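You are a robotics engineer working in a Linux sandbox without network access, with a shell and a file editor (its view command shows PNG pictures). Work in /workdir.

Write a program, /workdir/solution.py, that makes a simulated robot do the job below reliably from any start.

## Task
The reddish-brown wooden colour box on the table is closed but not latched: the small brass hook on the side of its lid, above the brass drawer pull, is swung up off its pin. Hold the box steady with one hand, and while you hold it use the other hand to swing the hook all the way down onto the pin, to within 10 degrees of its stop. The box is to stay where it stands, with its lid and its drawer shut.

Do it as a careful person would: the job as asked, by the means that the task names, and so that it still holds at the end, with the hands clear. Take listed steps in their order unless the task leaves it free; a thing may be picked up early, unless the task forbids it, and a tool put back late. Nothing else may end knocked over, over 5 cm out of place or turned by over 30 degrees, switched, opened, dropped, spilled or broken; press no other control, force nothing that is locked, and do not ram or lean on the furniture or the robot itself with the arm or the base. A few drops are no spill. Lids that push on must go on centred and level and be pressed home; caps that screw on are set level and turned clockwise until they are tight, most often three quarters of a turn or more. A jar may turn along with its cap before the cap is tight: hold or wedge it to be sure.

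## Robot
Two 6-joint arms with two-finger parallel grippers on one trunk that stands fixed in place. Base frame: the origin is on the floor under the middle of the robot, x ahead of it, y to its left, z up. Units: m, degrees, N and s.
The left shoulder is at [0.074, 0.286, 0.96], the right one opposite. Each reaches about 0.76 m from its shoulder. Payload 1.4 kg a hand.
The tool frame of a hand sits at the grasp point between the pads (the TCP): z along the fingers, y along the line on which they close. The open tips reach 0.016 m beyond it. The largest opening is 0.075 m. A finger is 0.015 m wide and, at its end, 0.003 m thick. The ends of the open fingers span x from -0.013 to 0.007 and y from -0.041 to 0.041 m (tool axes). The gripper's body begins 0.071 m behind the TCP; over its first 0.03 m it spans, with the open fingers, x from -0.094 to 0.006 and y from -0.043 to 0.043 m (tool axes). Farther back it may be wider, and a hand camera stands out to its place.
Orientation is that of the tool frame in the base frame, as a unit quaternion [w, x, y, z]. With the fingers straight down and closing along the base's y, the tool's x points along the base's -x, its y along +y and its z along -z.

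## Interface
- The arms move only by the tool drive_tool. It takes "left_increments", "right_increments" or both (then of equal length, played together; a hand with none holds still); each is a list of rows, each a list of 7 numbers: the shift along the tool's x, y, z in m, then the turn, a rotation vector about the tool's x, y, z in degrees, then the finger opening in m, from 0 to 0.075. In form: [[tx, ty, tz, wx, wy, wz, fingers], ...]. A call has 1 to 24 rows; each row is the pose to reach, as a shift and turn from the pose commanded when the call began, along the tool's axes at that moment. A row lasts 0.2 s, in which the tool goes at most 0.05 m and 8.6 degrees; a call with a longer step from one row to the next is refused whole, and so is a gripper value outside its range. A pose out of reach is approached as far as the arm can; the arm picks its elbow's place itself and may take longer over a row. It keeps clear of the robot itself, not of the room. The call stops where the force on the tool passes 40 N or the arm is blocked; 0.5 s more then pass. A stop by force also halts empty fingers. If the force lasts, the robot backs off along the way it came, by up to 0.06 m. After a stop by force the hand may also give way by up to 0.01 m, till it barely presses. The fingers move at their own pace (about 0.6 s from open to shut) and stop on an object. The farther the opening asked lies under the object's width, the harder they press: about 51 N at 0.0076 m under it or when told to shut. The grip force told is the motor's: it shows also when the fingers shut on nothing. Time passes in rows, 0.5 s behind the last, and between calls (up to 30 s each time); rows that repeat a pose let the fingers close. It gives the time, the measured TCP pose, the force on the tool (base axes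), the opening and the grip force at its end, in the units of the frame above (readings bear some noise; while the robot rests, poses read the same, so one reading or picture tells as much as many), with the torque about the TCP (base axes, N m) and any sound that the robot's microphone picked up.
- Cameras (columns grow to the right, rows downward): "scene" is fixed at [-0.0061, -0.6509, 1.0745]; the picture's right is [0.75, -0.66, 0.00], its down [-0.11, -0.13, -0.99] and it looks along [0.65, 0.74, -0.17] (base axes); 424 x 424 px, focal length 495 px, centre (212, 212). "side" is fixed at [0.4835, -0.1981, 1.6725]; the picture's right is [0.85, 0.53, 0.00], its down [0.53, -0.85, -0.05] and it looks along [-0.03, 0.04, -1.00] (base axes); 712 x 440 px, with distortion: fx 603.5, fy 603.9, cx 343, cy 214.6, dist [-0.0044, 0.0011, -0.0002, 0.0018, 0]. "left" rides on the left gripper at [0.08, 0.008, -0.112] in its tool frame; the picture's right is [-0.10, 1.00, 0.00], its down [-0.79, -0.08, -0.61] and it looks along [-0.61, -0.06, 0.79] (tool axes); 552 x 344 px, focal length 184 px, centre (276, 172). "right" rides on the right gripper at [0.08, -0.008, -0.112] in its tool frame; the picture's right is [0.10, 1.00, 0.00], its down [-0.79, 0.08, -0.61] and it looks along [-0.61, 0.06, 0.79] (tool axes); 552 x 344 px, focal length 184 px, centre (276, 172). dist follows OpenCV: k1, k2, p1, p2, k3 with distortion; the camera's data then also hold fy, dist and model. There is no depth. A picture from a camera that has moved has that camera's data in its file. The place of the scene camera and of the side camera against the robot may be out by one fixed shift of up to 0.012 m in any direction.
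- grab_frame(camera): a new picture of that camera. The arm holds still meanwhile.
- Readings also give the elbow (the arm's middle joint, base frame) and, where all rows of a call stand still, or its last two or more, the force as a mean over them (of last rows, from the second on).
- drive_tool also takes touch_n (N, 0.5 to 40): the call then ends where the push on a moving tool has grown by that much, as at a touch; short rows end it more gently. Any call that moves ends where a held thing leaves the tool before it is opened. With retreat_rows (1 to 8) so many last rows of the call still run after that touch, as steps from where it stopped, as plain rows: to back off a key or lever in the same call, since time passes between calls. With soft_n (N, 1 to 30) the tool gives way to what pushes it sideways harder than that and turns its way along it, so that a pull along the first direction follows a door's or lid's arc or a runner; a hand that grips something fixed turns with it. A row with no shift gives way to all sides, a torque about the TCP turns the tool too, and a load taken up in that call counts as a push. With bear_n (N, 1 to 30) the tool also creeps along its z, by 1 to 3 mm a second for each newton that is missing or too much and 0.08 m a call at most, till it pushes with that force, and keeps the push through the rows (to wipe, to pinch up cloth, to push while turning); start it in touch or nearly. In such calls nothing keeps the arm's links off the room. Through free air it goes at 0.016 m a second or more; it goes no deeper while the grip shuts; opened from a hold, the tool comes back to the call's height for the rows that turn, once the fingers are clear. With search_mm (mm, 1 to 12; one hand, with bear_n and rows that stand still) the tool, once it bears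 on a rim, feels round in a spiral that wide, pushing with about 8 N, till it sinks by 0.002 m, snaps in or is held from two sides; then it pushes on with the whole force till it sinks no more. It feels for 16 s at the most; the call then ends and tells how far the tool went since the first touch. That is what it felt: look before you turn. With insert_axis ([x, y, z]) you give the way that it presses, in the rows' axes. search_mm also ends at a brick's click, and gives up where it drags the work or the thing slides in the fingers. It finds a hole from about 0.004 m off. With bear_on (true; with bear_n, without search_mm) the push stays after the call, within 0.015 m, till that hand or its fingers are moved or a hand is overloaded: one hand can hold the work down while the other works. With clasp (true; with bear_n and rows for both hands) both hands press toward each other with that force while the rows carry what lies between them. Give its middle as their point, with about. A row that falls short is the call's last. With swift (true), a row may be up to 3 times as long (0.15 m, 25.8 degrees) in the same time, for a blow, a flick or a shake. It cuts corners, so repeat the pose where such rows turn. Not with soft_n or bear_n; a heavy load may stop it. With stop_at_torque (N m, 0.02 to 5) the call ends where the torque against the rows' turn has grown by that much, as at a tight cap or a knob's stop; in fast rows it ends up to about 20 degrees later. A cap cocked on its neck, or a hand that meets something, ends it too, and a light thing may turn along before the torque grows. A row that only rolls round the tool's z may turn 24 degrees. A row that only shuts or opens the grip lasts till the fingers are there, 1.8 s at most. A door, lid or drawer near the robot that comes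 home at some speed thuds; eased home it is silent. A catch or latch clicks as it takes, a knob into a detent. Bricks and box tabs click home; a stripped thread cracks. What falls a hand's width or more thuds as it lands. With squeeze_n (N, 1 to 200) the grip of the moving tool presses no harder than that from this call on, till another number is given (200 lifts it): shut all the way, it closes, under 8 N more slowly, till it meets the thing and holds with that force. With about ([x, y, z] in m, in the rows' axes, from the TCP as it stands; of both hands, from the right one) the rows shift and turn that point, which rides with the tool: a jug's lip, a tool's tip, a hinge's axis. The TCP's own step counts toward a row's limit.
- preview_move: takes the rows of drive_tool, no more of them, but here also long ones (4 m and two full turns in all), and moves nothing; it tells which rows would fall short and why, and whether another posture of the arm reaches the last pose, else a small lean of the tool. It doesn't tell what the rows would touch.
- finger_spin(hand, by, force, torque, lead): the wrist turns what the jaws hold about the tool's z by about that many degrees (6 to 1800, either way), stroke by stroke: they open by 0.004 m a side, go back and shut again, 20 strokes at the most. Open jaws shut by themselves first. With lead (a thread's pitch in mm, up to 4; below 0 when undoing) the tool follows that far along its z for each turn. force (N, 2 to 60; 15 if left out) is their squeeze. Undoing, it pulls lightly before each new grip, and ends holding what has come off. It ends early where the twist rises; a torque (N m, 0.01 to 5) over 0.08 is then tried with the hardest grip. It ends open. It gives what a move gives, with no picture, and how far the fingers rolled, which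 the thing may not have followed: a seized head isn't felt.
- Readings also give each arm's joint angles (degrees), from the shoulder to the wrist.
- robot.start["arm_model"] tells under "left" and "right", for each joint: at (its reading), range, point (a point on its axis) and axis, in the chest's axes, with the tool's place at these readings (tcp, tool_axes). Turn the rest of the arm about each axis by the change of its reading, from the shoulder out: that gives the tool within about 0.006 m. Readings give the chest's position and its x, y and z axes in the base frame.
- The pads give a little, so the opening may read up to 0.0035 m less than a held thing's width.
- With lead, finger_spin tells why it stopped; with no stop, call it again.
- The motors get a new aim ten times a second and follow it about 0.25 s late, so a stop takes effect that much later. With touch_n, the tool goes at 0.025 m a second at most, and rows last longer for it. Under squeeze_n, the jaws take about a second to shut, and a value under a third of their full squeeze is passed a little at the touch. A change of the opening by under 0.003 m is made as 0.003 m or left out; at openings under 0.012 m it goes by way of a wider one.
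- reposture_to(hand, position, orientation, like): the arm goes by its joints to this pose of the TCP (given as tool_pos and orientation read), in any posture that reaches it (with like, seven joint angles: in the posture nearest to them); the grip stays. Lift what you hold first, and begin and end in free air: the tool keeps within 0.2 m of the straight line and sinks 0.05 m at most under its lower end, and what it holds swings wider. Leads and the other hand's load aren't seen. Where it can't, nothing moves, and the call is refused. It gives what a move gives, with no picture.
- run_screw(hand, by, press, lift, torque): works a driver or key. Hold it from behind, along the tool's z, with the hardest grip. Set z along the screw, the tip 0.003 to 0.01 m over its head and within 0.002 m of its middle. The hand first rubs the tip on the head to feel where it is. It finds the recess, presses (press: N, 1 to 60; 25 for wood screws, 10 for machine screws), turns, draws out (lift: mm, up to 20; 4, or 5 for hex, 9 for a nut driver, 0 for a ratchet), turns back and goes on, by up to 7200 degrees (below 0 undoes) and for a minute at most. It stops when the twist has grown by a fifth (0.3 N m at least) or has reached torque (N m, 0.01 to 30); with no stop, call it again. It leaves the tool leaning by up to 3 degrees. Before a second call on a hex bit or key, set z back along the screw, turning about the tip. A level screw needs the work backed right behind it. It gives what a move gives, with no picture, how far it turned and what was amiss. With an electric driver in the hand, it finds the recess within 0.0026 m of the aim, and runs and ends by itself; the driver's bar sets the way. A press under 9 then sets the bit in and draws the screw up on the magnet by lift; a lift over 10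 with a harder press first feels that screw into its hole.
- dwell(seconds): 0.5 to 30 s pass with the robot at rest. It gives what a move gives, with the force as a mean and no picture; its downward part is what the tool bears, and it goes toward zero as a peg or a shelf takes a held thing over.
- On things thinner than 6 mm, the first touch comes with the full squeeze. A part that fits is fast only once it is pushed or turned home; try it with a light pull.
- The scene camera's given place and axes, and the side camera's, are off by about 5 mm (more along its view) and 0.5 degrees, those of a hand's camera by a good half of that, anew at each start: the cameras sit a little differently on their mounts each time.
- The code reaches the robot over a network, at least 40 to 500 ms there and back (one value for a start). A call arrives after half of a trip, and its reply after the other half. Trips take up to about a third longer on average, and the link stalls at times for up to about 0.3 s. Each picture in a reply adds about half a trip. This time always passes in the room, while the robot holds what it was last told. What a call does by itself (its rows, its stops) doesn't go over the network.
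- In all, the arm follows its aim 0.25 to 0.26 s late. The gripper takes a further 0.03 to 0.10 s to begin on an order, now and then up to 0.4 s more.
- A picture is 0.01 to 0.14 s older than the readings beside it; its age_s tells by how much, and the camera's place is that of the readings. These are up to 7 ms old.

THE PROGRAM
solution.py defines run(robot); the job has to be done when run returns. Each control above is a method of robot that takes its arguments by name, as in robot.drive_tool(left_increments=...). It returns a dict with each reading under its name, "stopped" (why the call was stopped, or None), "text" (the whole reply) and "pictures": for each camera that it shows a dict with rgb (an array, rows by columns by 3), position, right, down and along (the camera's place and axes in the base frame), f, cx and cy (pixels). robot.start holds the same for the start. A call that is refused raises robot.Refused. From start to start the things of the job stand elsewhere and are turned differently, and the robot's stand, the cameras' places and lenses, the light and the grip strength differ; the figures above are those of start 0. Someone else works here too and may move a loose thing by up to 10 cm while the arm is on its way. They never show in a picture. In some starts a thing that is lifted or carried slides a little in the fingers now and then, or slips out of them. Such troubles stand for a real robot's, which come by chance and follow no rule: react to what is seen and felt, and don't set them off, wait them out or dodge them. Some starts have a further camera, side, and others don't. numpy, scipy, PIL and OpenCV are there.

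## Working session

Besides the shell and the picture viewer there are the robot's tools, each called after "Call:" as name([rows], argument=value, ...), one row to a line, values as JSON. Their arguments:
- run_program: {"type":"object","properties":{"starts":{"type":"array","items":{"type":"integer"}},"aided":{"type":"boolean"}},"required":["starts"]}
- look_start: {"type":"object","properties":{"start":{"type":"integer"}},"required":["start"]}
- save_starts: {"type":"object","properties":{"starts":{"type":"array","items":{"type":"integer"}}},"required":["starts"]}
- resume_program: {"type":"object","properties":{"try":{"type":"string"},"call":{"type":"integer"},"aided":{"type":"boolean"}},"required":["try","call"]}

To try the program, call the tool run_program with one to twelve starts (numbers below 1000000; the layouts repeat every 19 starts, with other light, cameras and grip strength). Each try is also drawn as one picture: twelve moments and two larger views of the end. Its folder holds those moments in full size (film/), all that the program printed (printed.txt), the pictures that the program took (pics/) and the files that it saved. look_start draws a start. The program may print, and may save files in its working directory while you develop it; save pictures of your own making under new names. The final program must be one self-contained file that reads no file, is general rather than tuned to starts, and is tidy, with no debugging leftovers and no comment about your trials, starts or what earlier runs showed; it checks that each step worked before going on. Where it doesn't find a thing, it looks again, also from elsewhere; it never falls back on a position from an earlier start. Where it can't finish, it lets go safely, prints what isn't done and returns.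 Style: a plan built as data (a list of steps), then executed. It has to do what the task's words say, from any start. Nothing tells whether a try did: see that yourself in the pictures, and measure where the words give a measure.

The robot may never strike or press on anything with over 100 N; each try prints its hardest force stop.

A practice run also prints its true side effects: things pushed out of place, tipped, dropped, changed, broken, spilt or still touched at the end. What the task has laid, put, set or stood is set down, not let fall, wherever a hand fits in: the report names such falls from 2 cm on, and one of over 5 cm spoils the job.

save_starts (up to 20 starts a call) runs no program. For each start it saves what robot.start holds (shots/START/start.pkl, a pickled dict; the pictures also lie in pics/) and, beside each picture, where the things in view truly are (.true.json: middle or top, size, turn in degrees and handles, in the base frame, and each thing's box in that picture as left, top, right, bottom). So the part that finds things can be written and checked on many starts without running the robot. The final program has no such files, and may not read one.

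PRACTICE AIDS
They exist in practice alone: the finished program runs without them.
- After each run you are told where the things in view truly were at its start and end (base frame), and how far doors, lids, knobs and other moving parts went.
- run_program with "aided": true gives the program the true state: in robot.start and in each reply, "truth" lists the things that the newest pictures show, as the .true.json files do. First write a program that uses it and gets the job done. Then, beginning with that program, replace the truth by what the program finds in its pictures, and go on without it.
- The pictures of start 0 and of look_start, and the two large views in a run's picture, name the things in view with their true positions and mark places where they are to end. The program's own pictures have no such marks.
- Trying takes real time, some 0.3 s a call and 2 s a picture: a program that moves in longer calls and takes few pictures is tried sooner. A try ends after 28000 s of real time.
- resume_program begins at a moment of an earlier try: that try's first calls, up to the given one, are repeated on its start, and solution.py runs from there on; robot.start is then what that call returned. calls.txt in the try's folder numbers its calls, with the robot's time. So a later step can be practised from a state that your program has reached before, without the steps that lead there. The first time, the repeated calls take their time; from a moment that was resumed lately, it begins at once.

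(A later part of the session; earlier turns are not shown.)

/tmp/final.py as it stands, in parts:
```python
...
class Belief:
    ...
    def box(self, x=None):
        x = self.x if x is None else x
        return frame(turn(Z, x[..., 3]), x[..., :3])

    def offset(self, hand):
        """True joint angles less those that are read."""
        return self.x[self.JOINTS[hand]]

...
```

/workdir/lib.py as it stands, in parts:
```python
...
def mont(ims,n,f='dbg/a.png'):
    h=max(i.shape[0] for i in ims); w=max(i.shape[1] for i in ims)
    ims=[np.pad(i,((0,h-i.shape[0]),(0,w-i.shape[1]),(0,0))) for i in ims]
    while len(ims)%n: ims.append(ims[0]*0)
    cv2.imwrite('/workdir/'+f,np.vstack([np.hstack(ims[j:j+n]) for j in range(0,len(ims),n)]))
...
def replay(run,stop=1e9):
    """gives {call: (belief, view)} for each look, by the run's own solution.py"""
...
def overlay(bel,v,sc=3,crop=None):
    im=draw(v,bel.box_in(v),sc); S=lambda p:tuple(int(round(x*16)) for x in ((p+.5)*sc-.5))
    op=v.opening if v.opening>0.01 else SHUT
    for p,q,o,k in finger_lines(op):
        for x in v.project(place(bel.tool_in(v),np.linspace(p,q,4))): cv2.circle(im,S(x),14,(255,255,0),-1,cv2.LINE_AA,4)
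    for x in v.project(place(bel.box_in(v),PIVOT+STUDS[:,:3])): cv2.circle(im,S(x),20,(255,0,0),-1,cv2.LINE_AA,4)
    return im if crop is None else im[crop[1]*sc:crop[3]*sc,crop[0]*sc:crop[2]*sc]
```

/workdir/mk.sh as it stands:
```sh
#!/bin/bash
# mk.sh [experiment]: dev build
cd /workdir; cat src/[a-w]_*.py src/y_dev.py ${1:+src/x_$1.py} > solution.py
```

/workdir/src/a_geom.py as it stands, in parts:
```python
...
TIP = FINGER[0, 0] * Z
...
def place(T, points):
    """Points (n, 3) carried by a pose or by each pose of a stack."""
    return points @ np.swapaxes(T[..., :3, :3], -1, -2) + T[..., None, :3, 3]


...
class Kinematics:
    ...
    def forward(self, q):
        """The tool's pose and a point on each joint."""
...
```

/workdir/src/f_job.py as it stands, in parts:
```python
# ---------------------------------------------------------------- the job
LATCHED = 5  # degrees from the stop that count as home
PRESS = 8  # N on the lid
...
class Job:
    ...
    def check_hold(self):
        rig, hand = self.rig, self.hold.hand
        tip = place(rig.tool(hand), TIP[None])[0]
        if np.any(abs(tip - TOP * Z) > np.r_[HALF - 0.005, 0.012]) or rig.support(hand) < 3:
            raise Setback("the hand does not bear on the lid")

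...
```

Call:
run_program(starts=[38,39,40,41,42,43,44,45,46,47])

```text
start 38: the program ran to its end; ended at 182 s after 85 calls; force stops 0; side effects: none; picture: runs/023_start38/film.png
truly, at the start (base frame, m): mahogany colour box middle [0.572, -0.14, 0.789], turned -52.0 degrees; brass hook middle [0.51, -0.183, 0.825], turned to 80.0 degrees (shut 0.0, open 80.0); brass drawer pull middle [0.51, -0.188, 0.779], turned to 0.1 degrees (shut 0.0, open 85.0); colour box lid middle [0.574, -0.138, 0.832], turned to -0.0 degrees (shut 0.0, open 100.0); colour box drawer middle [0.56, -0.149, 0.771], slid to 0.0 (shut 0.0, open 0.11)
truly, at the end (base frame, m): mahogany colour box middle [0.572, -0.14, 0.789], turned -52.0 degrees; brass hook middle [0.518, -0.192, 0.812], turned to -0.0 degrees (shut 0.0, open 80.0); brass drawer pull middle [0.51, -0.188, 0.779], turned to 1.3 degrees (shut 0.0, open 85.0); colour box lid middle [0.574, -0.138, 0.832], turned to -0.0 degrees (shut 0.0, open 100.0); colour box drawer middle [0.56, -0.149, 0.771], slid to 0.0 (shut 0.0, open 0.11)
truly, parts that move: brass hook turns from 0 (shut) to 80 (open) degrees: 80 at the start, -0 to 80 on the way, -0 at the end; brass drawer pull turns from 0 (shut) to 85 (open) degrees: 0.1 at the start, 0.1 to 1.3 on the way, 1.3 at the end; colour box lid turns from 0 (shut) to 100 (open) degrees: -0 at the start, -0 to -0 on the way, -0 at the end; colour box drawer slides from 0 (shut) to 110 (open) mm: 0 at the start, 0 to 0 on the way, 0 at the end; right ribbon tab turns from 0 (shut) to 50 (open) degrees: -1 at the start, -1 to -1 on the way, -1 at the end; left ribbon tab turns from 0 (shut) to 50 (open) degrees: -0 at the start, -0 to -0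 on the way, -0 at the end; supply drawer slides from 0 (shut) to 320 (open) mm: 0 at the start, 0 to 0 on the way, 0 at the end
Done: the hook is seen 0 degrees from its stop.

start 39: the program ran to its end; ended at 182 s after 85 calls; force stops 0; side effects: none; picture: runs/023_start39/film.png
truly, at the start (base frame, m): mahogany colour box middle [0.713, -0.068, 0.789], turned -47.0 degrees; brass hook middle [0.655, -0.116, 0.825], turned to 80.0 degrees (shut 0.0, open 80.0)
truly, at the end (base frame, m): mahogany colour box middle [0.713, -0.068, 0.789], turned -47.0 degrees
truly, parts that move: brass hook turns from 0 (shut) to 80 (open) degrees: 80 at the start, -0 to 80 on the way, -0 at the end; colour box lid turns from 0 (shut) to 100 (open) degrees: -0 at the start, -0 to -0 on the way, -0 at the end; colour box drawer slides from 0 (shut) to 110 (open) mm: 0 at the start, 0 to 0 on the way, 0 at the end; supply drawer slides from 0 (shut) to 320 (open) mm: 0 at the start, 0 to 0 on the way, 0 at the end; brass drawer pull turns from 0 (shut) to 85 (open) degrees: 0.1 at the start, 0.1 to 1.2 on the way, 1.2 at the end; right ribbon tab turns from 0 (shut) to 50 (open) degrees: -1 at the start, -1 to -1 on the way, -1 at the end; left ribbon tab turns from 0 (shut) to 50 (open) degrees: -0 at the start, -0 to -0 on the way, -0 at the end
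Done: the hook is seen 1 degrees from its stop.

start 40: the program ran to its end; ended at 198 s after 93 calls; force stops 0; side effects: none; picture: runs/023_start40/film.png
truly, at the start (base frame, m): mahogany colour box middle [0.613, 0.079, 0.789], turned -45.0 degrees; colour box lid middle [0.615, 0.081, 0.832], turned to -0.0 degrees (shut 0.0, open 100.0); colour box drawer middle [0.602, 0.068, 0.771], slid to 0.0 (shut 0.0, open 0.11)
truly, at the end (base frame, m): mahogany colour box middle [0.613, 0.079, 0.789], turned -45.0 degrees; colour box lid middle [0.615, 0.081, 0.832], turned to -0.0 degrees (shut 0.0, open 100.0); colour box drawer middle [0.602, 0.068, 0.771], slid to 0.0 (shut 0.0, open 0.11)
truly, parts that move: colour box lid turns from 0 (shut) to 100 (open) degrees: -0 at the start, -0 to -0 on the way, -0 at the end; colour box drawer slides from 0 (shut) to 110 (open) mm: 0 at the start, 0 to 0 on the way, 0 at the end; left ribbon tab turns from 0 (shut) to 50 (open) degrees: -0 at the start, -0 to -0 on the way, -0 at the end; brass hook turns from 0 (shut) to 80 (open) degrees: 80 at the start, -0 to 80 on the way, -0 at the end; brass drawer pull turns from 0 (shut) to 85 (open) degrees: 0.1 at the start, 0.1 to 1.4 on the way, 1.4 at the end; right ribbon tab turns from 0 (shut) to 50 (open) degrees: -1 at the start, -1 to -1 on the way, -1 at the end
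Done: the hook is seen 1 degrees from its stop.

start 41: the program ran to its end; ended at 205 s after 88 calls; force stops 0; side effects: none; picture: runs/023_start41/film.png
truly, at the start (base frame, m): mahogany colour box middle [0.653, 0.054, 0.789], turned 29.0 degrees; brass hook middle [0.686, -0.014, 0.825], turned to 80.0 degrees (shut 0.0, open 80.0); colour box lid middle [0.652, 0.056, 0.832], turned to -0.0 degrees (shut 0.0, open 100.0); colour box drawer middle [0.661, 0.04, 0.771], slid to 0.0 (shut 0.0, open 0.11)
truly, at the end (base frame, m): mahogany colour box middle [0.653, 0.054, 0.789], turned 29.0 degrees; brass hook middle [0.696, -0.007, 0.812], turned to 0.0 degrees (shut 0.0, open 80.0); colour box lid middle [0.651, 0.056, 0.832], turned to -0.0 degrees (shut 0.0, open 100.0); colour box drawer middle [0.66, 0.04, 0.771], slid to 0.0 (shut 0.0, open 0.11)
truly, parts that move: brass hook turns from 0 (shut) to 80 (open) degrees: 80 at the start, -0 to 80 on the way, 0 at the end; colour box lid turns from 0 (shut) to 100 (open) degrees: -0 at the start, -0 to -0 on the way, -0 at the end; colour box drawer slides from 0 (shut) to 110 (open) mm: 0 at the start, 0 to 0 on the way, 0 at the end; brass drawer pull turns from 0 (shut) to 85 (open) degrees: 0.1 at the start, 0.1 to 1.4 on the way, 1.4 at the end; right ribbon tab turns from 0 (shut) to 50 (open) degrees: -1 at the start, -1 to -1 on the way, -1 at the end; left ribbon tab turns from 0 (shut) to 50 (open) degrees: -0 at the start, -0 to -0 on the way, -0 at the end
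Done: the hook is seen 3 degrees from its stop.

start 42: the program ran to its end; ended at 237 s after 99 calls; force stops 0; side effects: none; picture: runs/023_start42/film.png
truly, at the start (base frame, m): mahogany colour box middle [0.644, -0.122, 0.789], turned -22.0 degrees; brass hook middle [0.611, -0.19, 0.825], turned to 80.0 degrees (shut 0.0, open 80.0); brass drawer pull middle [0.614, -0.195, 0.779], turned to 0.1 degrees (shut 0.0, open 85.0); colour box lid middle [0.645, -0.12, 0.832], turned to -0.0 degrees (shut 0.0, open 100.0); colour box drawer middle [0.638, -0.137, 0.771], slid to 0.0 (shut 0.0, open 0.11)
truly, at the end (base frame, m): mahogany colour box middle [0.644, -0.122, 0.789], turned -22.0 degrees; brass hook middle [0.623, -0.195, 0.812], turned to -0.0 degrees (shut 0.0, open 80.0); brass drawer pull middle [0.614, -0.195, 0.779], turned to 1.5 degrees (shut 0.0, open 85.0); colour box lid middle [0.645, -0.12, 0.832], turned to -0.0 degrees (shut 0.0, open 100.0); colour box drawer middle [0.638, -0.137, 0.771], slid to 0.0 (shut 0.0, open 0.11)
truly, parts that move: brass hook turns from 0 (shut) to 80 (open) degrees: 80 at the start, -0 to 80 on the way, -0 at the end; brass drawer pull turns from 0 (shut) to 85 (open) degrees: 0.1 at the start, 0.1 to 1.5 on the way, 1.5 at the end; colour box lid turns from 0 (shut) to 100 (open) degrees: -0 at the start, -0 to -0 on the way, -0 at the end; colour box drawer slides from 0 (shut) to 110 (open) mm: 0 at the start, 0 to 0 on the way, 0 at the end; right ribbon tab turns from 0 (shut) to 50 (open) degrees: -1 at the start, -1 to -1 on the way, -1 at the end; supply drawer slides from 0 (shut) to 320 (open) mm: 0 at the start, 0 to 0 on the way, 0 at the end
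Done: the hook is seen 2 degrees from its stop.

start 43: the program ran to its end; ended at 178 s after 91 calls; force stops 0; side effects: none; picture: runs/023_start43/film.png
truly, at the start (base frame, m): mahogany colour box middle [0.716, -0.059, 0.789], turned -95.0 degrees; brass hook middle [0.641, -0.048, 0.825], turned to 80.0 degrees (shut 0.0, open 80.0); brass drawer pull middle [0.637, -0.052, 0.779], turned to 0.1 degrees (shut 0.0, open 85.0); colour box lid middle [0.718, -0.059, 0.832], turned to -0.0 degrees (shut 0.0, open 100.0)
truly, at the end (base frame, m): mahogany colour box middle [0.716, -0.059, 0.789], turned -95.0 degrees; brass hook middle [0.64, -0.06, 0.812], turned to -0.0 degrees (shut 0.0, open 80.0); brass drawer pull middle [0.637, -0.052, 0.779], turned to 1.2 degrees (shut 0.0, open 85.0); colour box lid middle [0.718, -0.059, 0.832], turned to -0.0 degrees (shut 0.0, open 100.0)
truly, parts that move: brass hook turns from 0 (shut) to 80 (open) degrees: 80 at the start, -0 to 80 on the way, -0 at the end; brass drawer pull turns from 0 (shut) to 85 (open) degrees: 0.1 at the start, 0.1 to 1.2 on the way, 1.2 at the end; colour box lid turns from 0 (shut) to 100 (open) degrees: -0 at the start, -0 to -0 on the way, -0 at the end; colour box drawer slides from 0 (shut) to 110 (open) mm: 0 at the start, 0 to 0 on the way, 0 at the end; supply drawer slides from 0 (shut) to 320 (open) mm: 0 at the start, 0 to 0 on the way, 0 at the end; right ribbon tab turns from 0 (shut) to 50 (open) degrees: -1 at the start, -1 to -1 on the way, -1 at the end
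Done: the hook is seen 0 degrees from its stop.

start 44: the program ran to its end; ended at 170 s after 89 calls; force stops 0; side effects: none; picture: runs/023_start44/film.png
truly, at the start (base frame, m): mahogany colour box middle [0.593, -0.165, 0.789], turned -59.0 degrees; brass hook middle [0.526, -0.2, 0.825], turned to 80.0 degrees (shut 0.0, open 80.0); brass drawer pull middle [0.525, -0.206, 0.779], turned to 0.1 degrees (shut 0.0, open 85.0); colour box lid middle [0.595, -0.164, 0.832], turned to -0.0 degrees (shut 0.0, open 100.0); colour box drawer middle [0.579, -0.174, 0.771], slid to 0.0 (shut 0.0, open 0.11)
truly, at the end (base frame, m): mahogany colour box middle [0.593, -0.165, 0.789], turned -59.0 degrees; brass hook middle [0.533, -0.211, 0.812], turned to -0.0 degrees (shut 0.0, open 80.0); brass drawer pull middle [0.525, -0.206, 0.779], turned to 1.1 degrees (shut 0.0, open 85.0); colour box lid middle [0.595, -0.164, 0.832], turned to -0.0 degrees (shut 0.0, open 100.0); colour box drawer middle [0.579, -0.174, 0.771], slid to 0.0 (shut 0.0, open 0.11)
truly, parts that move: brass hook turns from 0 (shut) to 80 (open) degrees: 80 at the start, -0 to 80 on the way, -0 at the end; brass drawer pull turns from 0 (shut) to 85 (open) degrees: 0.1 at the start, 0.1 to 1.1 on the way, 1.1 at the end; colour box lid turns from 0 (shut) to 100 (open) degrees: -0 at the start, -0 to -0 on the way, -0 at the end; colour box drawer slides from 0 (shut) to 110 (open) mm: 0 at the start, 0 to 0 on the way, 0 at the end; supply drawer slides from 0 (shut) to 320 (open) mm: 0 at the start, 0 to 0 on the way, 0 at the end; right ribbon tab turns from 0 (shut) to 50 (open) degrees: -1 at the start, -1 to -1 on the way, -1 at the end
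Done: the hook is seen 0 degrees from its stop.

start 45: the program ran to its end; ended at 300 s after 144 calls; force stops 0; side effects: none; picture: runs/023_start45/film.png
truly, at the start (base frame, m): mahogany colour box middle [0.646, -0.045, 0.789], turned 56.0 degrees; brass hook middle [0.705, -0.092, 0.825], turned to 80.0 degrees (shut 0.0, open 80.0); colour box lid middle [0.644, -0.044, 0.832], turned to -0.0 degrees (shut 0.0, open 100.0); colour box drawer middle [0.659, -0.054, 0.771], slid to 0.0 (shut 0.0, open 0.11)
truly, at the end (base frame, m): mahogany colour box middle [0.646, -0.045, 0.789], turned 56.0 degrees; brass hook middle [0.712, -0.081, 0.812], turned to -0.0 degrees (shut 0.0, open 80.0); colour box lid middle [0.644, -0.044, 0.832], turned to -0.0 degrees (shut 0.0, open 100.0); colour box drawer middle [0.659, -0.054, 0.771], slid to 0.0 (shut 0.0, open 0.11)
truly, parts that move: brass hook turns from 0 (shut) to 80 (open) degrees: 80 at the start, -0 to 80 on the way, -0 at the end; colour box lid turns from 0 (shut) to 100 (open) degrees: -0 at the start, -0 to -0 on the way, -0 at the end; colour box drawer slides from 0 (shut) to 110 (open) mm: 0 at the start, 0 to 0 on the way, 0 at the end; brass drawer pull turns from 0 (shut) to 85 (open) degrees: 0.1 at the start, 0.1 to 1.7 on the way, 1.7 at the end; left ribbon tab turns from 0 (shut) to 50 (open) degrees: -0 at the start, -0 to -0 on the way, -0 at the end; pen drawer slides from 0 (shut) to 320 (open) mm: 0 at the start, 0 to 0 on the way, 0 at the end; supply drawer slides from 0 (shut) to 320 (open) mm: 0 at the start, 0 to 0 on the way, 0 at the end; right ribbon tab turns from 0 (shut) to 50 (open) degrees: -1 at the start, -1 to -1 on the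 way, -1 at the end
hold the box: the hand does not bear on the lid
Done: the hook is seen 0 degrees from its stop.

start 46: the program ran to its end; ended at 180 s after 88 calls; force stops 0; side effects: none; picture: runs/023_start46/film.png
truly, at the start (base frame, m): mahogany colour box middle [0.675, -0.114, 0.789], turned -89.0 degrees; brass hook middle [0.599, -0.11, 0.825], turned to 80.0 degrees (shut 0.0, open 80.0); brass drawer pull middle [0.596, -0.115, 0.779], turned to 0.1 degrees (shut 0.0, open 85.0); colour box lid middle [0.677, -0.114, 0.832], turned to -0.0 degrees (shut 0.0, open 100.0); colour box drawer middle [0.659, -0.114, 0.771], slid to 0.0 (shut 0.0, open 0.11)
truly, at the end (base frame, m): mahogany colour box middle [0.674, -0.114, 0.789], turned -89.0 degrees; brass hook middle [0.599, -0.123, 0.812], turned to -0.0 degrees (shut 0.0, open 80.0); brass drawer pull middle [0.595, -0.115, 0.779], turned to 1.1 degrees (shut 0.0, open 85.0); colour box lid middle [0.677, -0.114, 0.832], turned to -0.0 degrees (shut 0.0, open 100.0); colour box drawer middle [0.658, -0.114, 0.771], slid to 0.0 (shut 0.0, open 0.11)
truly, parts that move: brass hook turns from 0 (shut) to 80 (open) degrees: 80 at the start, -0 to 80 on the way, -0 at the end; brass drawer pull turns from 0 (shut) to 85 (open) degrees: 0.1 at the start, 0.1 to 1.1 on the way, 1.1 at the end; colour box lid turns from 0 (shut) to 100 (open) degrees: -0 at the start, -0 to -0 on the way, -0 at the end; colour box drawer slides from 0 (shut) to 110 (open) mm: 0 at the start, 0 to 0 on the way, 0 at the end; right ribbon tab turns from 0 (shut) to 50 (open) degrees: -1 at the start, -1 to -1 on the way, -1 at the end; supply drawer slides from 0 (shut) to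 320 (open) mm: 0 at the start, 0 to 0 on the way, 0 at the end
Done: the hook is seen 0 degrees from its stop.

start 47: the program ran to its end; ended at 161 s after 87 calls; force stops 0; side effects: none; picture: runs/023_start47/film.png
truly, at the start (base frame, m): mahogany colour box middle [0.629, -0.081, 0.789], turned -100.0 degrees; brass hook middle [0.555, -0.063, 0.825], turned to 80.0 degrees (shut 0.0, open 80.0); brass drawer pull middle [0.551, -0.067, 0.779], turned to 0.1 degrees (shut 0.0, open 85.0); colour box lid middle [0.631, -0.081, 0.832], turned to -0.0 degrees (shut 0.0, open 100.0); colour box drawer middle [0.613, -0.078, 0.771], slid to 0.0 (shut 0.0, open 0.11)
truly, at the end (base frame, m): mahogany colour box middle [0.629, -0.081, 0.789], turned -100.0 degrees; brass hook middle [0.553, -0.076, 0.812], turned to -0.0 degrees (shut 0.0, open 80.0); brass drawer pull middle [0.551, -0.067, 0.779], turned to 1.1 degrees (shut 0.0, open 85.0); colour box lid middle [0.631, -0.081, 0.832], turned to -0.0 degrees (shut 0.0, open 100.0); colour box drawer middle [0.613, -0.078, 0.771], slid to 0.0 (shut 0.0, open 0.11)
truly, parts that move: brass hook turns from 0 (shut) to 80 (open) degrees: 80 at the start, 0 to 80 on the way, -0 at the end; brass drawer pull turns from 0 (shut) to 85 (open) degrees: 0.1 at the start, 0.1 to 1.1 on the way, 1.1 at the end; colour box lid turns from 0 (shut) to 100 (open) degrees: -0 at the start, -0 to -0 on the way, -0 at the end; colour box drawer slides from 0 (shut) to 110 (open) mm: 0 at the start, 0 to 0 on the way, 0 at the end; supply drawer slides from 0 (shut) to 320 (open) mm: 0 at the start, 0 to 0 on the way, 0 at the end; right ribbon tab turns from 0 (shut) to 50 (open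) degrees: -1 at the start, -1 to -1 on the way, -1 at the end
Done: the hook is seen 0 degrees from its stop.
```

```bash
cd /workdir; ./mk.sh
```

```text
(no output)
```

Call:
run_program(starts=[45], aided=true)

```text
start 45: the program ran to its end; ended at 299 s after 147 calls; force stops 0; side effects: none; picture: runs/024_start45/film.png
truly, at the start (base frame, m): mahogany colour box middle [0.646, -0.045, 0.789], turned 56.0 degrees; brass hook middle [0.705, -0.092, 0.825], turned to 80.0 degrees (shut 0.0, open 80.0); colour box lid middle [0.644, -0.044, 0.832], turned to -0.0 degrees (shut 0.0, open 100.0); colour box drawer middle [0.659, -0.054, 0.771], slid to 0.0 (shut 0.0, open 0.11)
truly, at the end (base frame, m): mahogany colour box middle [0.646, -0.045, 0.789], turned 56.0 degrees; brass hook middle [0.712, -0.082, 0.812], turned to 2.5 degrees (shut 0.0, open 80.0); colour box lid middle [0.644, -0.044, 0.832], turned to -0.0 degrees (shut 0.0, open 100.0); colour box drawer middle [0.659, -0.054, 0.771], slid to 0.0 (shut 0.0, open 0.11)
truly, parts that move: brass hook turns from 0 (shut) to 80 (open) degrees: 80 at the start, -0 to 80 on the way, 2.5 at the end; colour box lid turns from 0 (shut) to 100 (open) degrees: -0 at the start, -0 to -0 on the way, -0 at the end; colour box drawer slides from 0 (shut) to 110 (open) mm: 0 at the start, 0 to 0 on the way, 0 at the end; brass drawer pull turns from 0 (shut) to 85 (open) degrees: 0.1 at the start, 0.1 to 2.4 on the way, 2.4 at the end; left ribbon tab turns from 0 (shut) to 50 (open) degrees: -0 at the start, -0 to -0 on the way, -0 at the end; pen drawer slides from 0 (shut) to 320 (open) mm: 0 at the start, 0 to 0 on the way, 0 at the end; supply drawer slides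 from 0 (shut) to 320 (open) mm: 0 at the start, 0 to 0 on the way, 0 at the end; right ribbon tab turns from 0 (shut) to 50 (open) degrees: -1 at the start, -1 to -1 on the way, -1 at the end
check the hook: the hook stands 6 degrees from its stop
Done: the hook is seen 0 degrees from its stop.
```

View /workdir/runs/023_start45/film.png

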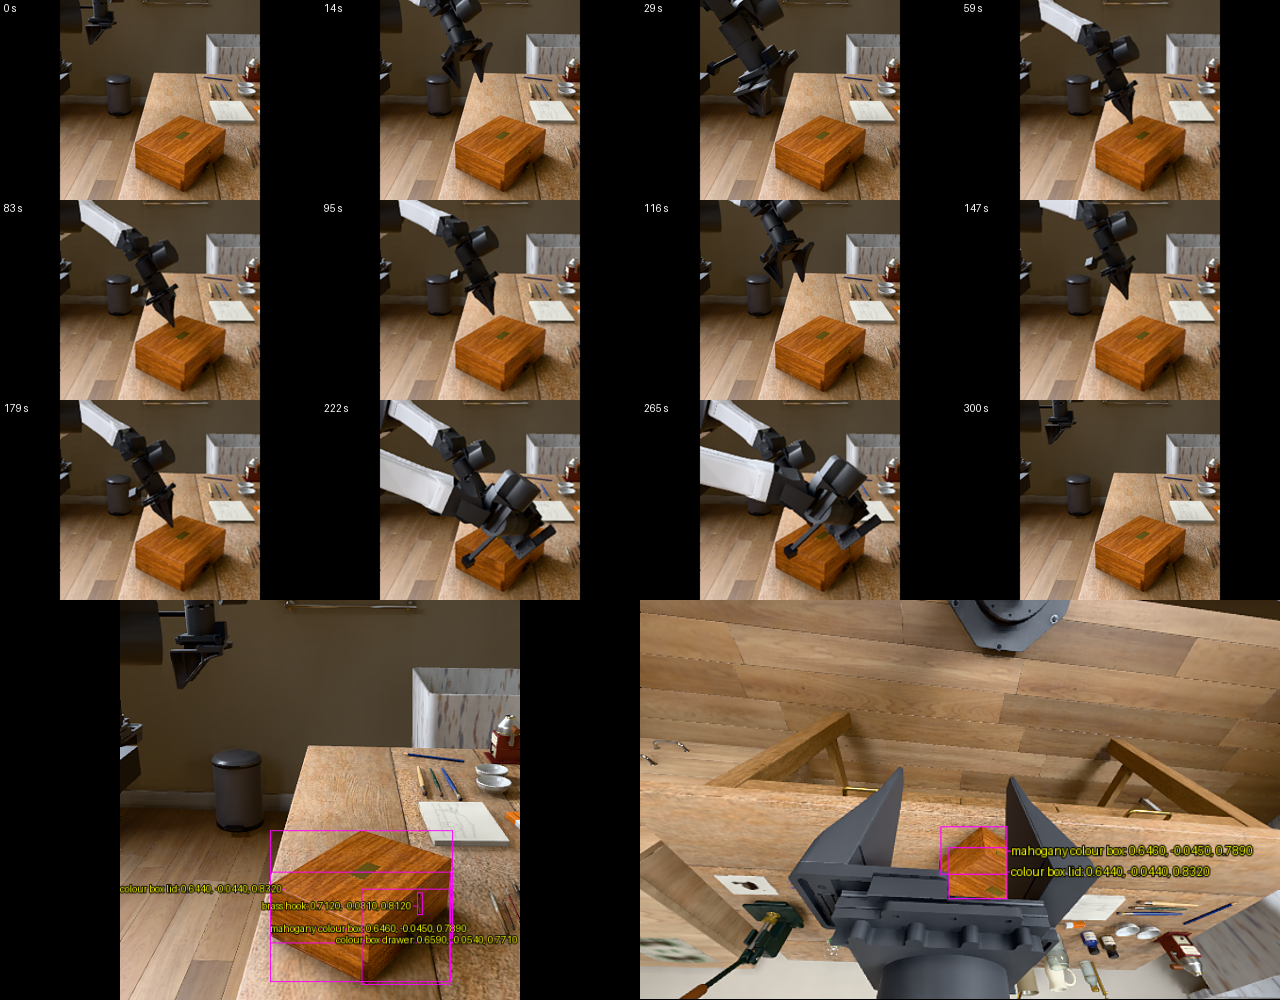

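```bash
cd /workdir; sed -n '17,50p' runs/023_start45/calls.txt | tr '\n' ';'; echo; grep -v "pull " runs/024_start45/notes.txt | cut -c1-190 | sed -n '11,34p'; grep -v "pull \| step " runs/024_start45/notes.txt | cut -c1-120 | sed -n '28,100p'
```

```text
17 29.4 s grab_frame;18 34.6 s drive_tool;19 46.8 s drive_tool;20 49.9 s drive_tool;21 50.0 s grab_frame;22 50.2 s grab_frame;23 50.3 s grab_frame;24 54.9 s drive_tool;25 55.0 s grab_frame;26 58.6 s drive_tool;27 58.7 s grab_frame;28 62.3 s drive_tool;29 62.4 s grab_frame;30 65.7 s drive_tool;31 65.8 s grab_frame;32 69.1 s drive_tool;33 69.2 s grab_frame;34 72.6 s drive_tool;35 75.4 s drive_tool;36 76.8 s drive_tool;37 78.0 s dwell;38 79.4 s drive_tool;39 80.6 s dwell;40 82.0 s drive_tool;41 83.2 s dwell;42 84.6 s drive_tool;43 85.8 s dwell;44 87.2 s drive_tool;45 88.4 s dwell;46 88.5 s grab_frame;47 88.7 s grab_frame;48 88.8 s grab_frame;49 94.7 s drive_tool;50 100.1 s drive_tool;
[18] CHOSE box [646.5 -46.6 761.4  55.4] right open 22+25 [-54.   1.  66.] hold [16.  55.  78.6] slant 29 off [-0.  -0.2  0.3 -0.6  0.1  1.4] [-0.5  0.6 -0.1  0.9 -0.5 -0.7]
[18] STEP hold the box
[18] travel left [ 25.  57.  46.  49.  91. 107.]
[23]   look side 24/24 scene 79/83 left 31/39 err [-4.3  4.7 16.4] hook 80.0 1.0s
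[24] step left to [16.  55.  98.6] err [-0.   0.6  3.3] dq [-0.1  1.3  7.5 -9.4  0.7 -0.7] lag [-0.   0.1 -0.  -0.2  0.  -0.1] F [0.8, -1.1, -0.1]
[25]   look left 32/41 err [0.1 2.2 0.9] hook 80.0 0.6s
[26] step left to [16.  55.  82.6] err [-0.1 -1.1  5.1] dq [ 0.1  0.4  2.4 -3.8  0.1  0.1] lag [-0.   0.3  0.1 -0.  -0.  -0. ] F [-4.0, 1.9, 0.5]
[27]   look left 31/41 err [ 0.2 -1.2  5.5] hook 80.0 0.4s
[28] step left to [16.  55.  82.6] err [ 0.7 -4.3  5.7] dq [-0.  -0.2  0.9 -1.8 -0.2  0.2] lag [ 0.   0.4 -0.2  1.2  0.1 -0.2] F [6.4, -2.5, 0.7]
[29]   look left 31/42 err [ 0.3 -4.8  4.9] hook 80.0 0.5s
[30] step left to [16.  55.  82.6] err [ 0.2 -4.5  4.8] dq [-0.  -0.3  0.8 -0.7 -0.1 -0.1] lag [-0.   0.1  0.3  1.2  0.1 -0.2] F [2.8, -1.5, 0.7]
[31]   look left 34/42 err [-0.4 -3.8  5.1] hook 79.9 0.5s
[32] step left to [16.  55.  78.6] err [ 0.2 -3.8  9.1] dq [-0.1 -0.1  0.2 -0.2 -0.1 -0.1] lag [ 0.   0.5  0.6  0.6  0.2 -0.1] F [2.9, -2.1, 1.3]
[33] step left to [16.  55.  76.6] err [ 0.  -5.1 10.5] dq [ 0.1 -0.   0.5 -0.8  0.1  0. ] lag [-0.   0.6  0.3  1.1  0.2 -0.1] F [-1.3, 0.8, 0.6]
[35] support left 3.6 tip [16.4 50.  86.7] lag [-0.   1.2  0.7  2.1  0.4 -0.3] [2.56, -1.49, 3.6]
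[37] support left 4.73 tip [16.5 50.3 86.1] lag [-0.   1.7  1.1  3.   0.7 -0.6] [4.46, -1.96, 4.73]
[39] support left 5.5 tip [16.7 51.  85.6] lag [-0.   2.1  1.5  3.7  0.9 -0.6] [2.54, -1.49, 5.5]
[41] support left 5.2 tip [17.1 51.3 85.1] lag [-0.   2.7  1.5  5.   1.  -0.8] [-2.1, 1.26, 5.2]
[43] support left 6.21 tip [17.3 51.7 84.6] lag [ 0.1  2.9  2.3  5.5  1.3 -0.6] [-1.43, 0.24, 6.21]
[46]   look side 24/24 scene 78/81 left 31/41 err [ 0.5 -4.7 10.8] hook 79.8 0.9s
[47] support left 6.31 tip [16.5 50.3 87.4] lag [ 0.1  2.9  2.3  5.5  1.3 -0.6] [-1.77, 0.59, 6.31]
[47] STEP find the hook
[47] travel right [  0.  68.  46.   6.  20. -71.]
[50]   look right 92/94 err [-0.6 -5.2  0.5] hook 79.7 0.3s
[50]   look right 92/94 err [-0.6 -5.2  0.5] hook 79.7 0.3s
[50]   hook_angle 81 0.19
[50] STEP swing the hook down
[51] support left 6.74 tip [16.5 50.  87.4] lag [ 0.1  2.9  2.3  5.5  1.3 -0.6] [-0.43, 0.08, 6.74]
[51] travel right [ 8. 66. 45. 13. 47. 12.]
[54]   look right 28/44 err [-2.   0.9 -2.9] hook 79.6 0.8s
[56]   look right 42/55 err [-0.1 -0.8  5. ] hook 79.6 0.9s
[58]   look right 43/61 err [-0.5 -0.8  0.4] hook 79.6 0.8s
[60]   look right 52/75 err [ 1.1  2.  -0.1] hook 79.5 0.9s
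[62]   look right 49/73 err [-0.7  1.4  0.8] hook 79.5 0.8s
[64]   look right 61/80 err [-1.  -2.3 -0.7] hook 78.7 0.9s
[66]   look right 61/78 err [-0.1 -0.1 -0.8] hook 75.8 0.8s
[68]   look right 76/87 err [ 0.1  1.6 -2. ] hook 64.0 0.2s
[70]   look right 74/85 err [1.1 0.6 0.2] hook 63.9 0.2s
[72]   look right 86/90 err [ 0.2 -0.9  0.8] hook 57.3 0.2s
[74]   look right 72/73 err [ 0.4 -0.8  2.6] hook 46.4 0.3s
[76]   look right 70/70 err [-1.4  0.2 -1.4] hook 37.6 0.2s
[78]   look right 54/54 err [-2.1 -0.7 -3.6] hook 25.3 0.3s
[80]   look right 67/67 err [ 1.1 -1.2  5.8] hook 24.0 0.3s
[82]   look right 41/41 err [-0.9  0.1 -2.7] hook 13.1 0.2s
[84]   look right 46/46 err [-0.3 -2.5  3.7] hook 5.8 0.2s
[86]   look right 37/38 err [ 0.4 -0.4  0.8] hook 2.5 0.2s
[88]   look right 38/38 err [ 1.4 -2.8  2.4] hook 2.2 0.2s
[90]   look right 38/38 err [ 0.7 -1.9  2.7] hook 5.6 0.2s
[93] STEP check the hook
[93] travel right [  0.  68.  48.   4.  19. -76.]
[96]   look right 95/99 err [1.8 1.5 5.1] hook 5.8 0.3s
[96]   hook_angle 6 0.25
[96] SETBACK the hook stands 6 degrees from its stop None
[96] STEP swing the hook down
[97] support left 6.66 tip [16.3 49.9 87.4] lag [ 0.   2.9  2.2  5.6  1.2 -0.6] [-0.25, 0.17, 6.66]
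[97] travel right [ 8. 65. 45. 13. 47. 12.]
[100]   look right 32/44 err [-2.5 -0.5 -1.2] hook 5.8 0.9s
[102]   look right 40/60 err [-1.1  0.3  1.3] hook 5.8 0.8s
[104]   look right 50/72 err [ 0.5  2.3 -0.3] hook 5.7 0.8s
[106]   look right 45/69 err [ 0.2 -0.1  3.1] hook 5.7 0.8s
[108]   look right 57/77 err [-1.2 -2.5  1.8] hook 5.7 1.0s
[110]   look right 65/83 err [ 0.4  0.5 -3.6] hook 5.7 0.9s
[112]   look right 61/80 err [0.7 0.  2.2] hook 5.7 0.9s
[114]   look right 83/89 err [0.8 0.6 1.4] hook 5.7 0.2s
[116]   look right 68/69 err [0.3 0.2 1.3] hook 5.7 0.3s
[118]   look right 64/64 err [-1.1 -0.3 -0.2] hook 5.7 0.3s
[120]   look right 59/59 err [-1.7 -2.6 -0.4] hook 5.7 0.2s
[122]   look right 53/53 err [-0.3  0.8 -1.3] hook 5.7 0.2s
[124]   look right 36/37 err [-0.6  1.5 -3.1] hook 5.7 0.2s
[126]   look right 53/53 err [ 1.5 -1.9  5. ] hook 5.7 0.2s
[128]   look right 37/37 err [-0.8 -1.2 -2. ] hook -0.0 0.2s
[130]   look right 35/36 err [-0.5 -2.8  4.5] hook -0.0 0.2s
[132]   look right 38/38 err [ 1.1 -1.9  3.1] hook 2.4 0.2s
[135] STEP check the hook
[135] travel right [  1.  65.  50.   6.  23. -75.]
[138]   look right 90/94 err [ 1.9  1.8 -1.7] hook 2.5 0.3s
[138]   hook_angle -2 0.23
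[138] STEP let go
[138] travel right [27. 10. 95. 76. 89. 27.]
[141] travel left [-27.   3.  94.  83.  90. -25.]
[143] STEP check the box
[147]   look side 44/49 scene 82/85 left 18/21 right 0/0 err [-466.2 -354.2  -34.1] hook 2.5 0.6s
```

```bash
cd /workdir; python3 - <<'EOF'
from lib import *
out,g=replay('024_start45',47)
ims=[]
for k in (23,46):
    b,v,t=out[k]; ims+=[overlay(b,v,2)]
    H=(place(np.linalg.inv(b.box(b.x+1e-5*np.eye(40)))@b.kinematics['left'].forward(v.joints+(b.x+1e-5*np.eye(40))[:,4:10])[0],TIP[None])[:,0]-place(t,TIP[None])[0])/1e-5
    print(k,np.sqrt(np.diag(H.T@b.P@H))*1e3,b.offset('left'),b.x[16:19]*1e3,np.degrees(b.x[19:22]))
b=out[16][0] if 16 in out else out[sorted(out)[1]][0]; print(b.offset('left'),b.x[16:19]*1e3,np.degrees(b.x[19:22]))
mont(ims,1)
EOF
```

```text
23 [1.3 0.6 0.7] [ 0.1 -1.5 -0.1  2.  -0.7  2.1] [-0.8  0.3 -2.5] [-0.2  0.1  0.1]
46 [0.6 0.4 0.5] [ 0.2 -1.5 -0.2  2.3 -0.6  1.9] [-0.9  0.3 -2.5] [-0.2  0.1  0.1]
[-0.  -0.2  0.3 -0.6  0.1  1.4] [-0.6  0.5 -2.5] [-0.1  0.   0.1]
```

View /workdir/dbg/a.png

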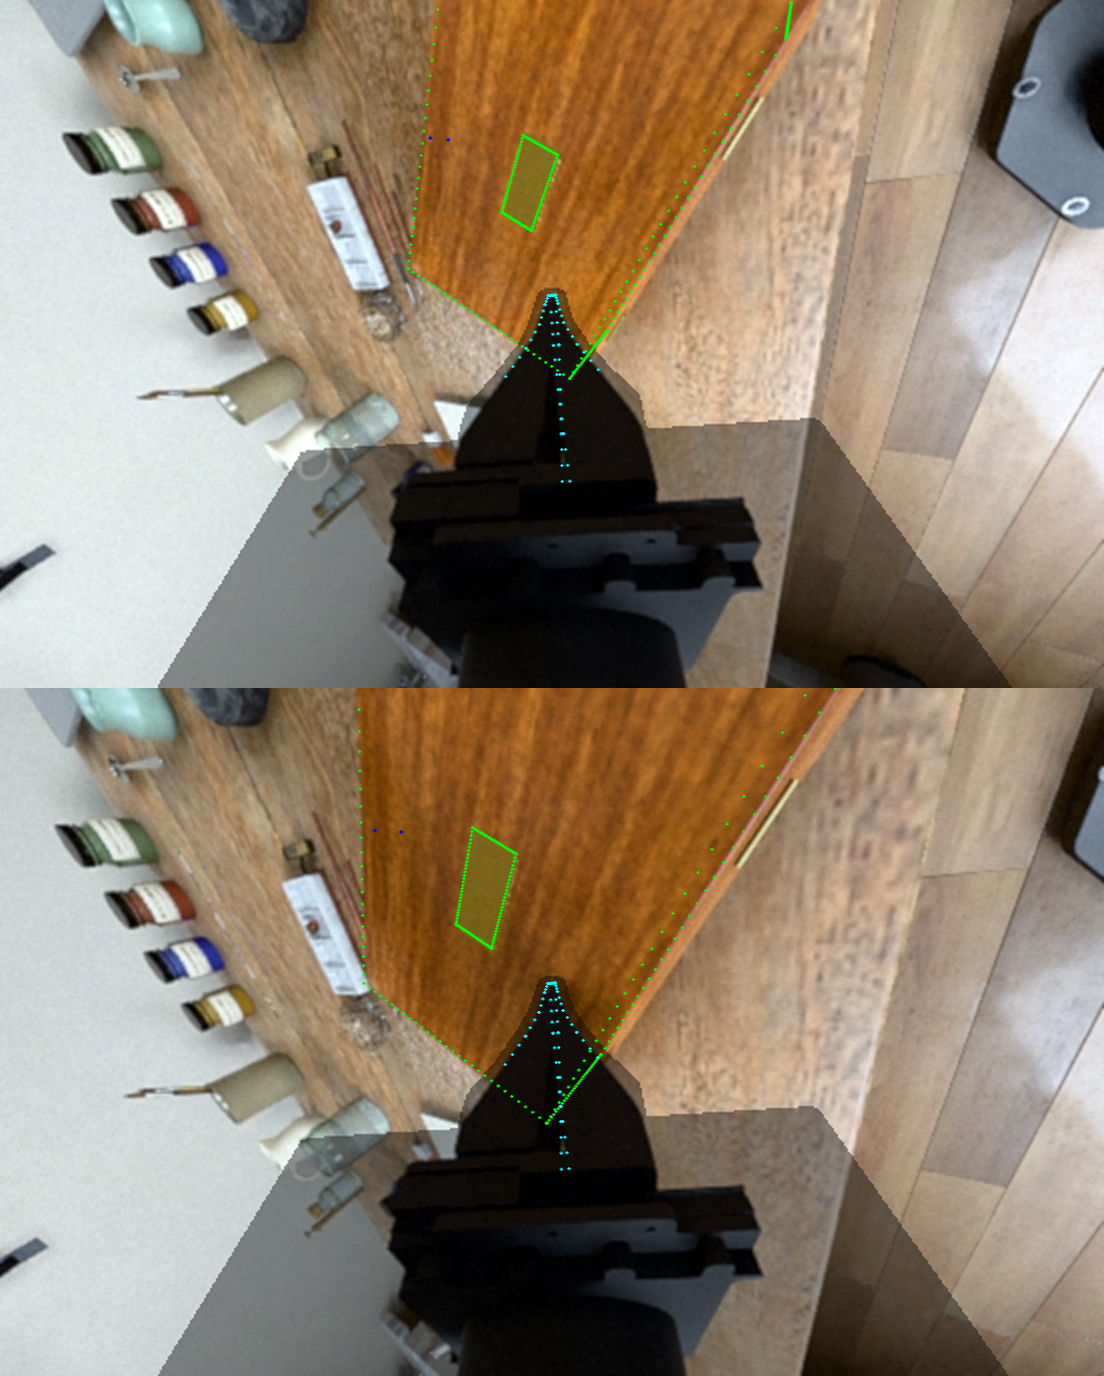

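```bash
cd /workdir; sed -i 's/np.r_\[HALF - 0.005, 0.012\]/np.r_[HALF - 0.005, 0.02]/; s/^LATCHED = 5 /LATCHED = 4 /' src/f_job.py; grep -n "LATCHED =\|HALF - 0.005" src/f_job.py; ./mk.sh
```

```text
4:LATCHED = 4  # degrees from the stop that count as home
129:        if np.any(abs(tip - TOP * Z) > np.r_[HALF - 0.005, 0.02]) or rig.support(hand) < 3:
```

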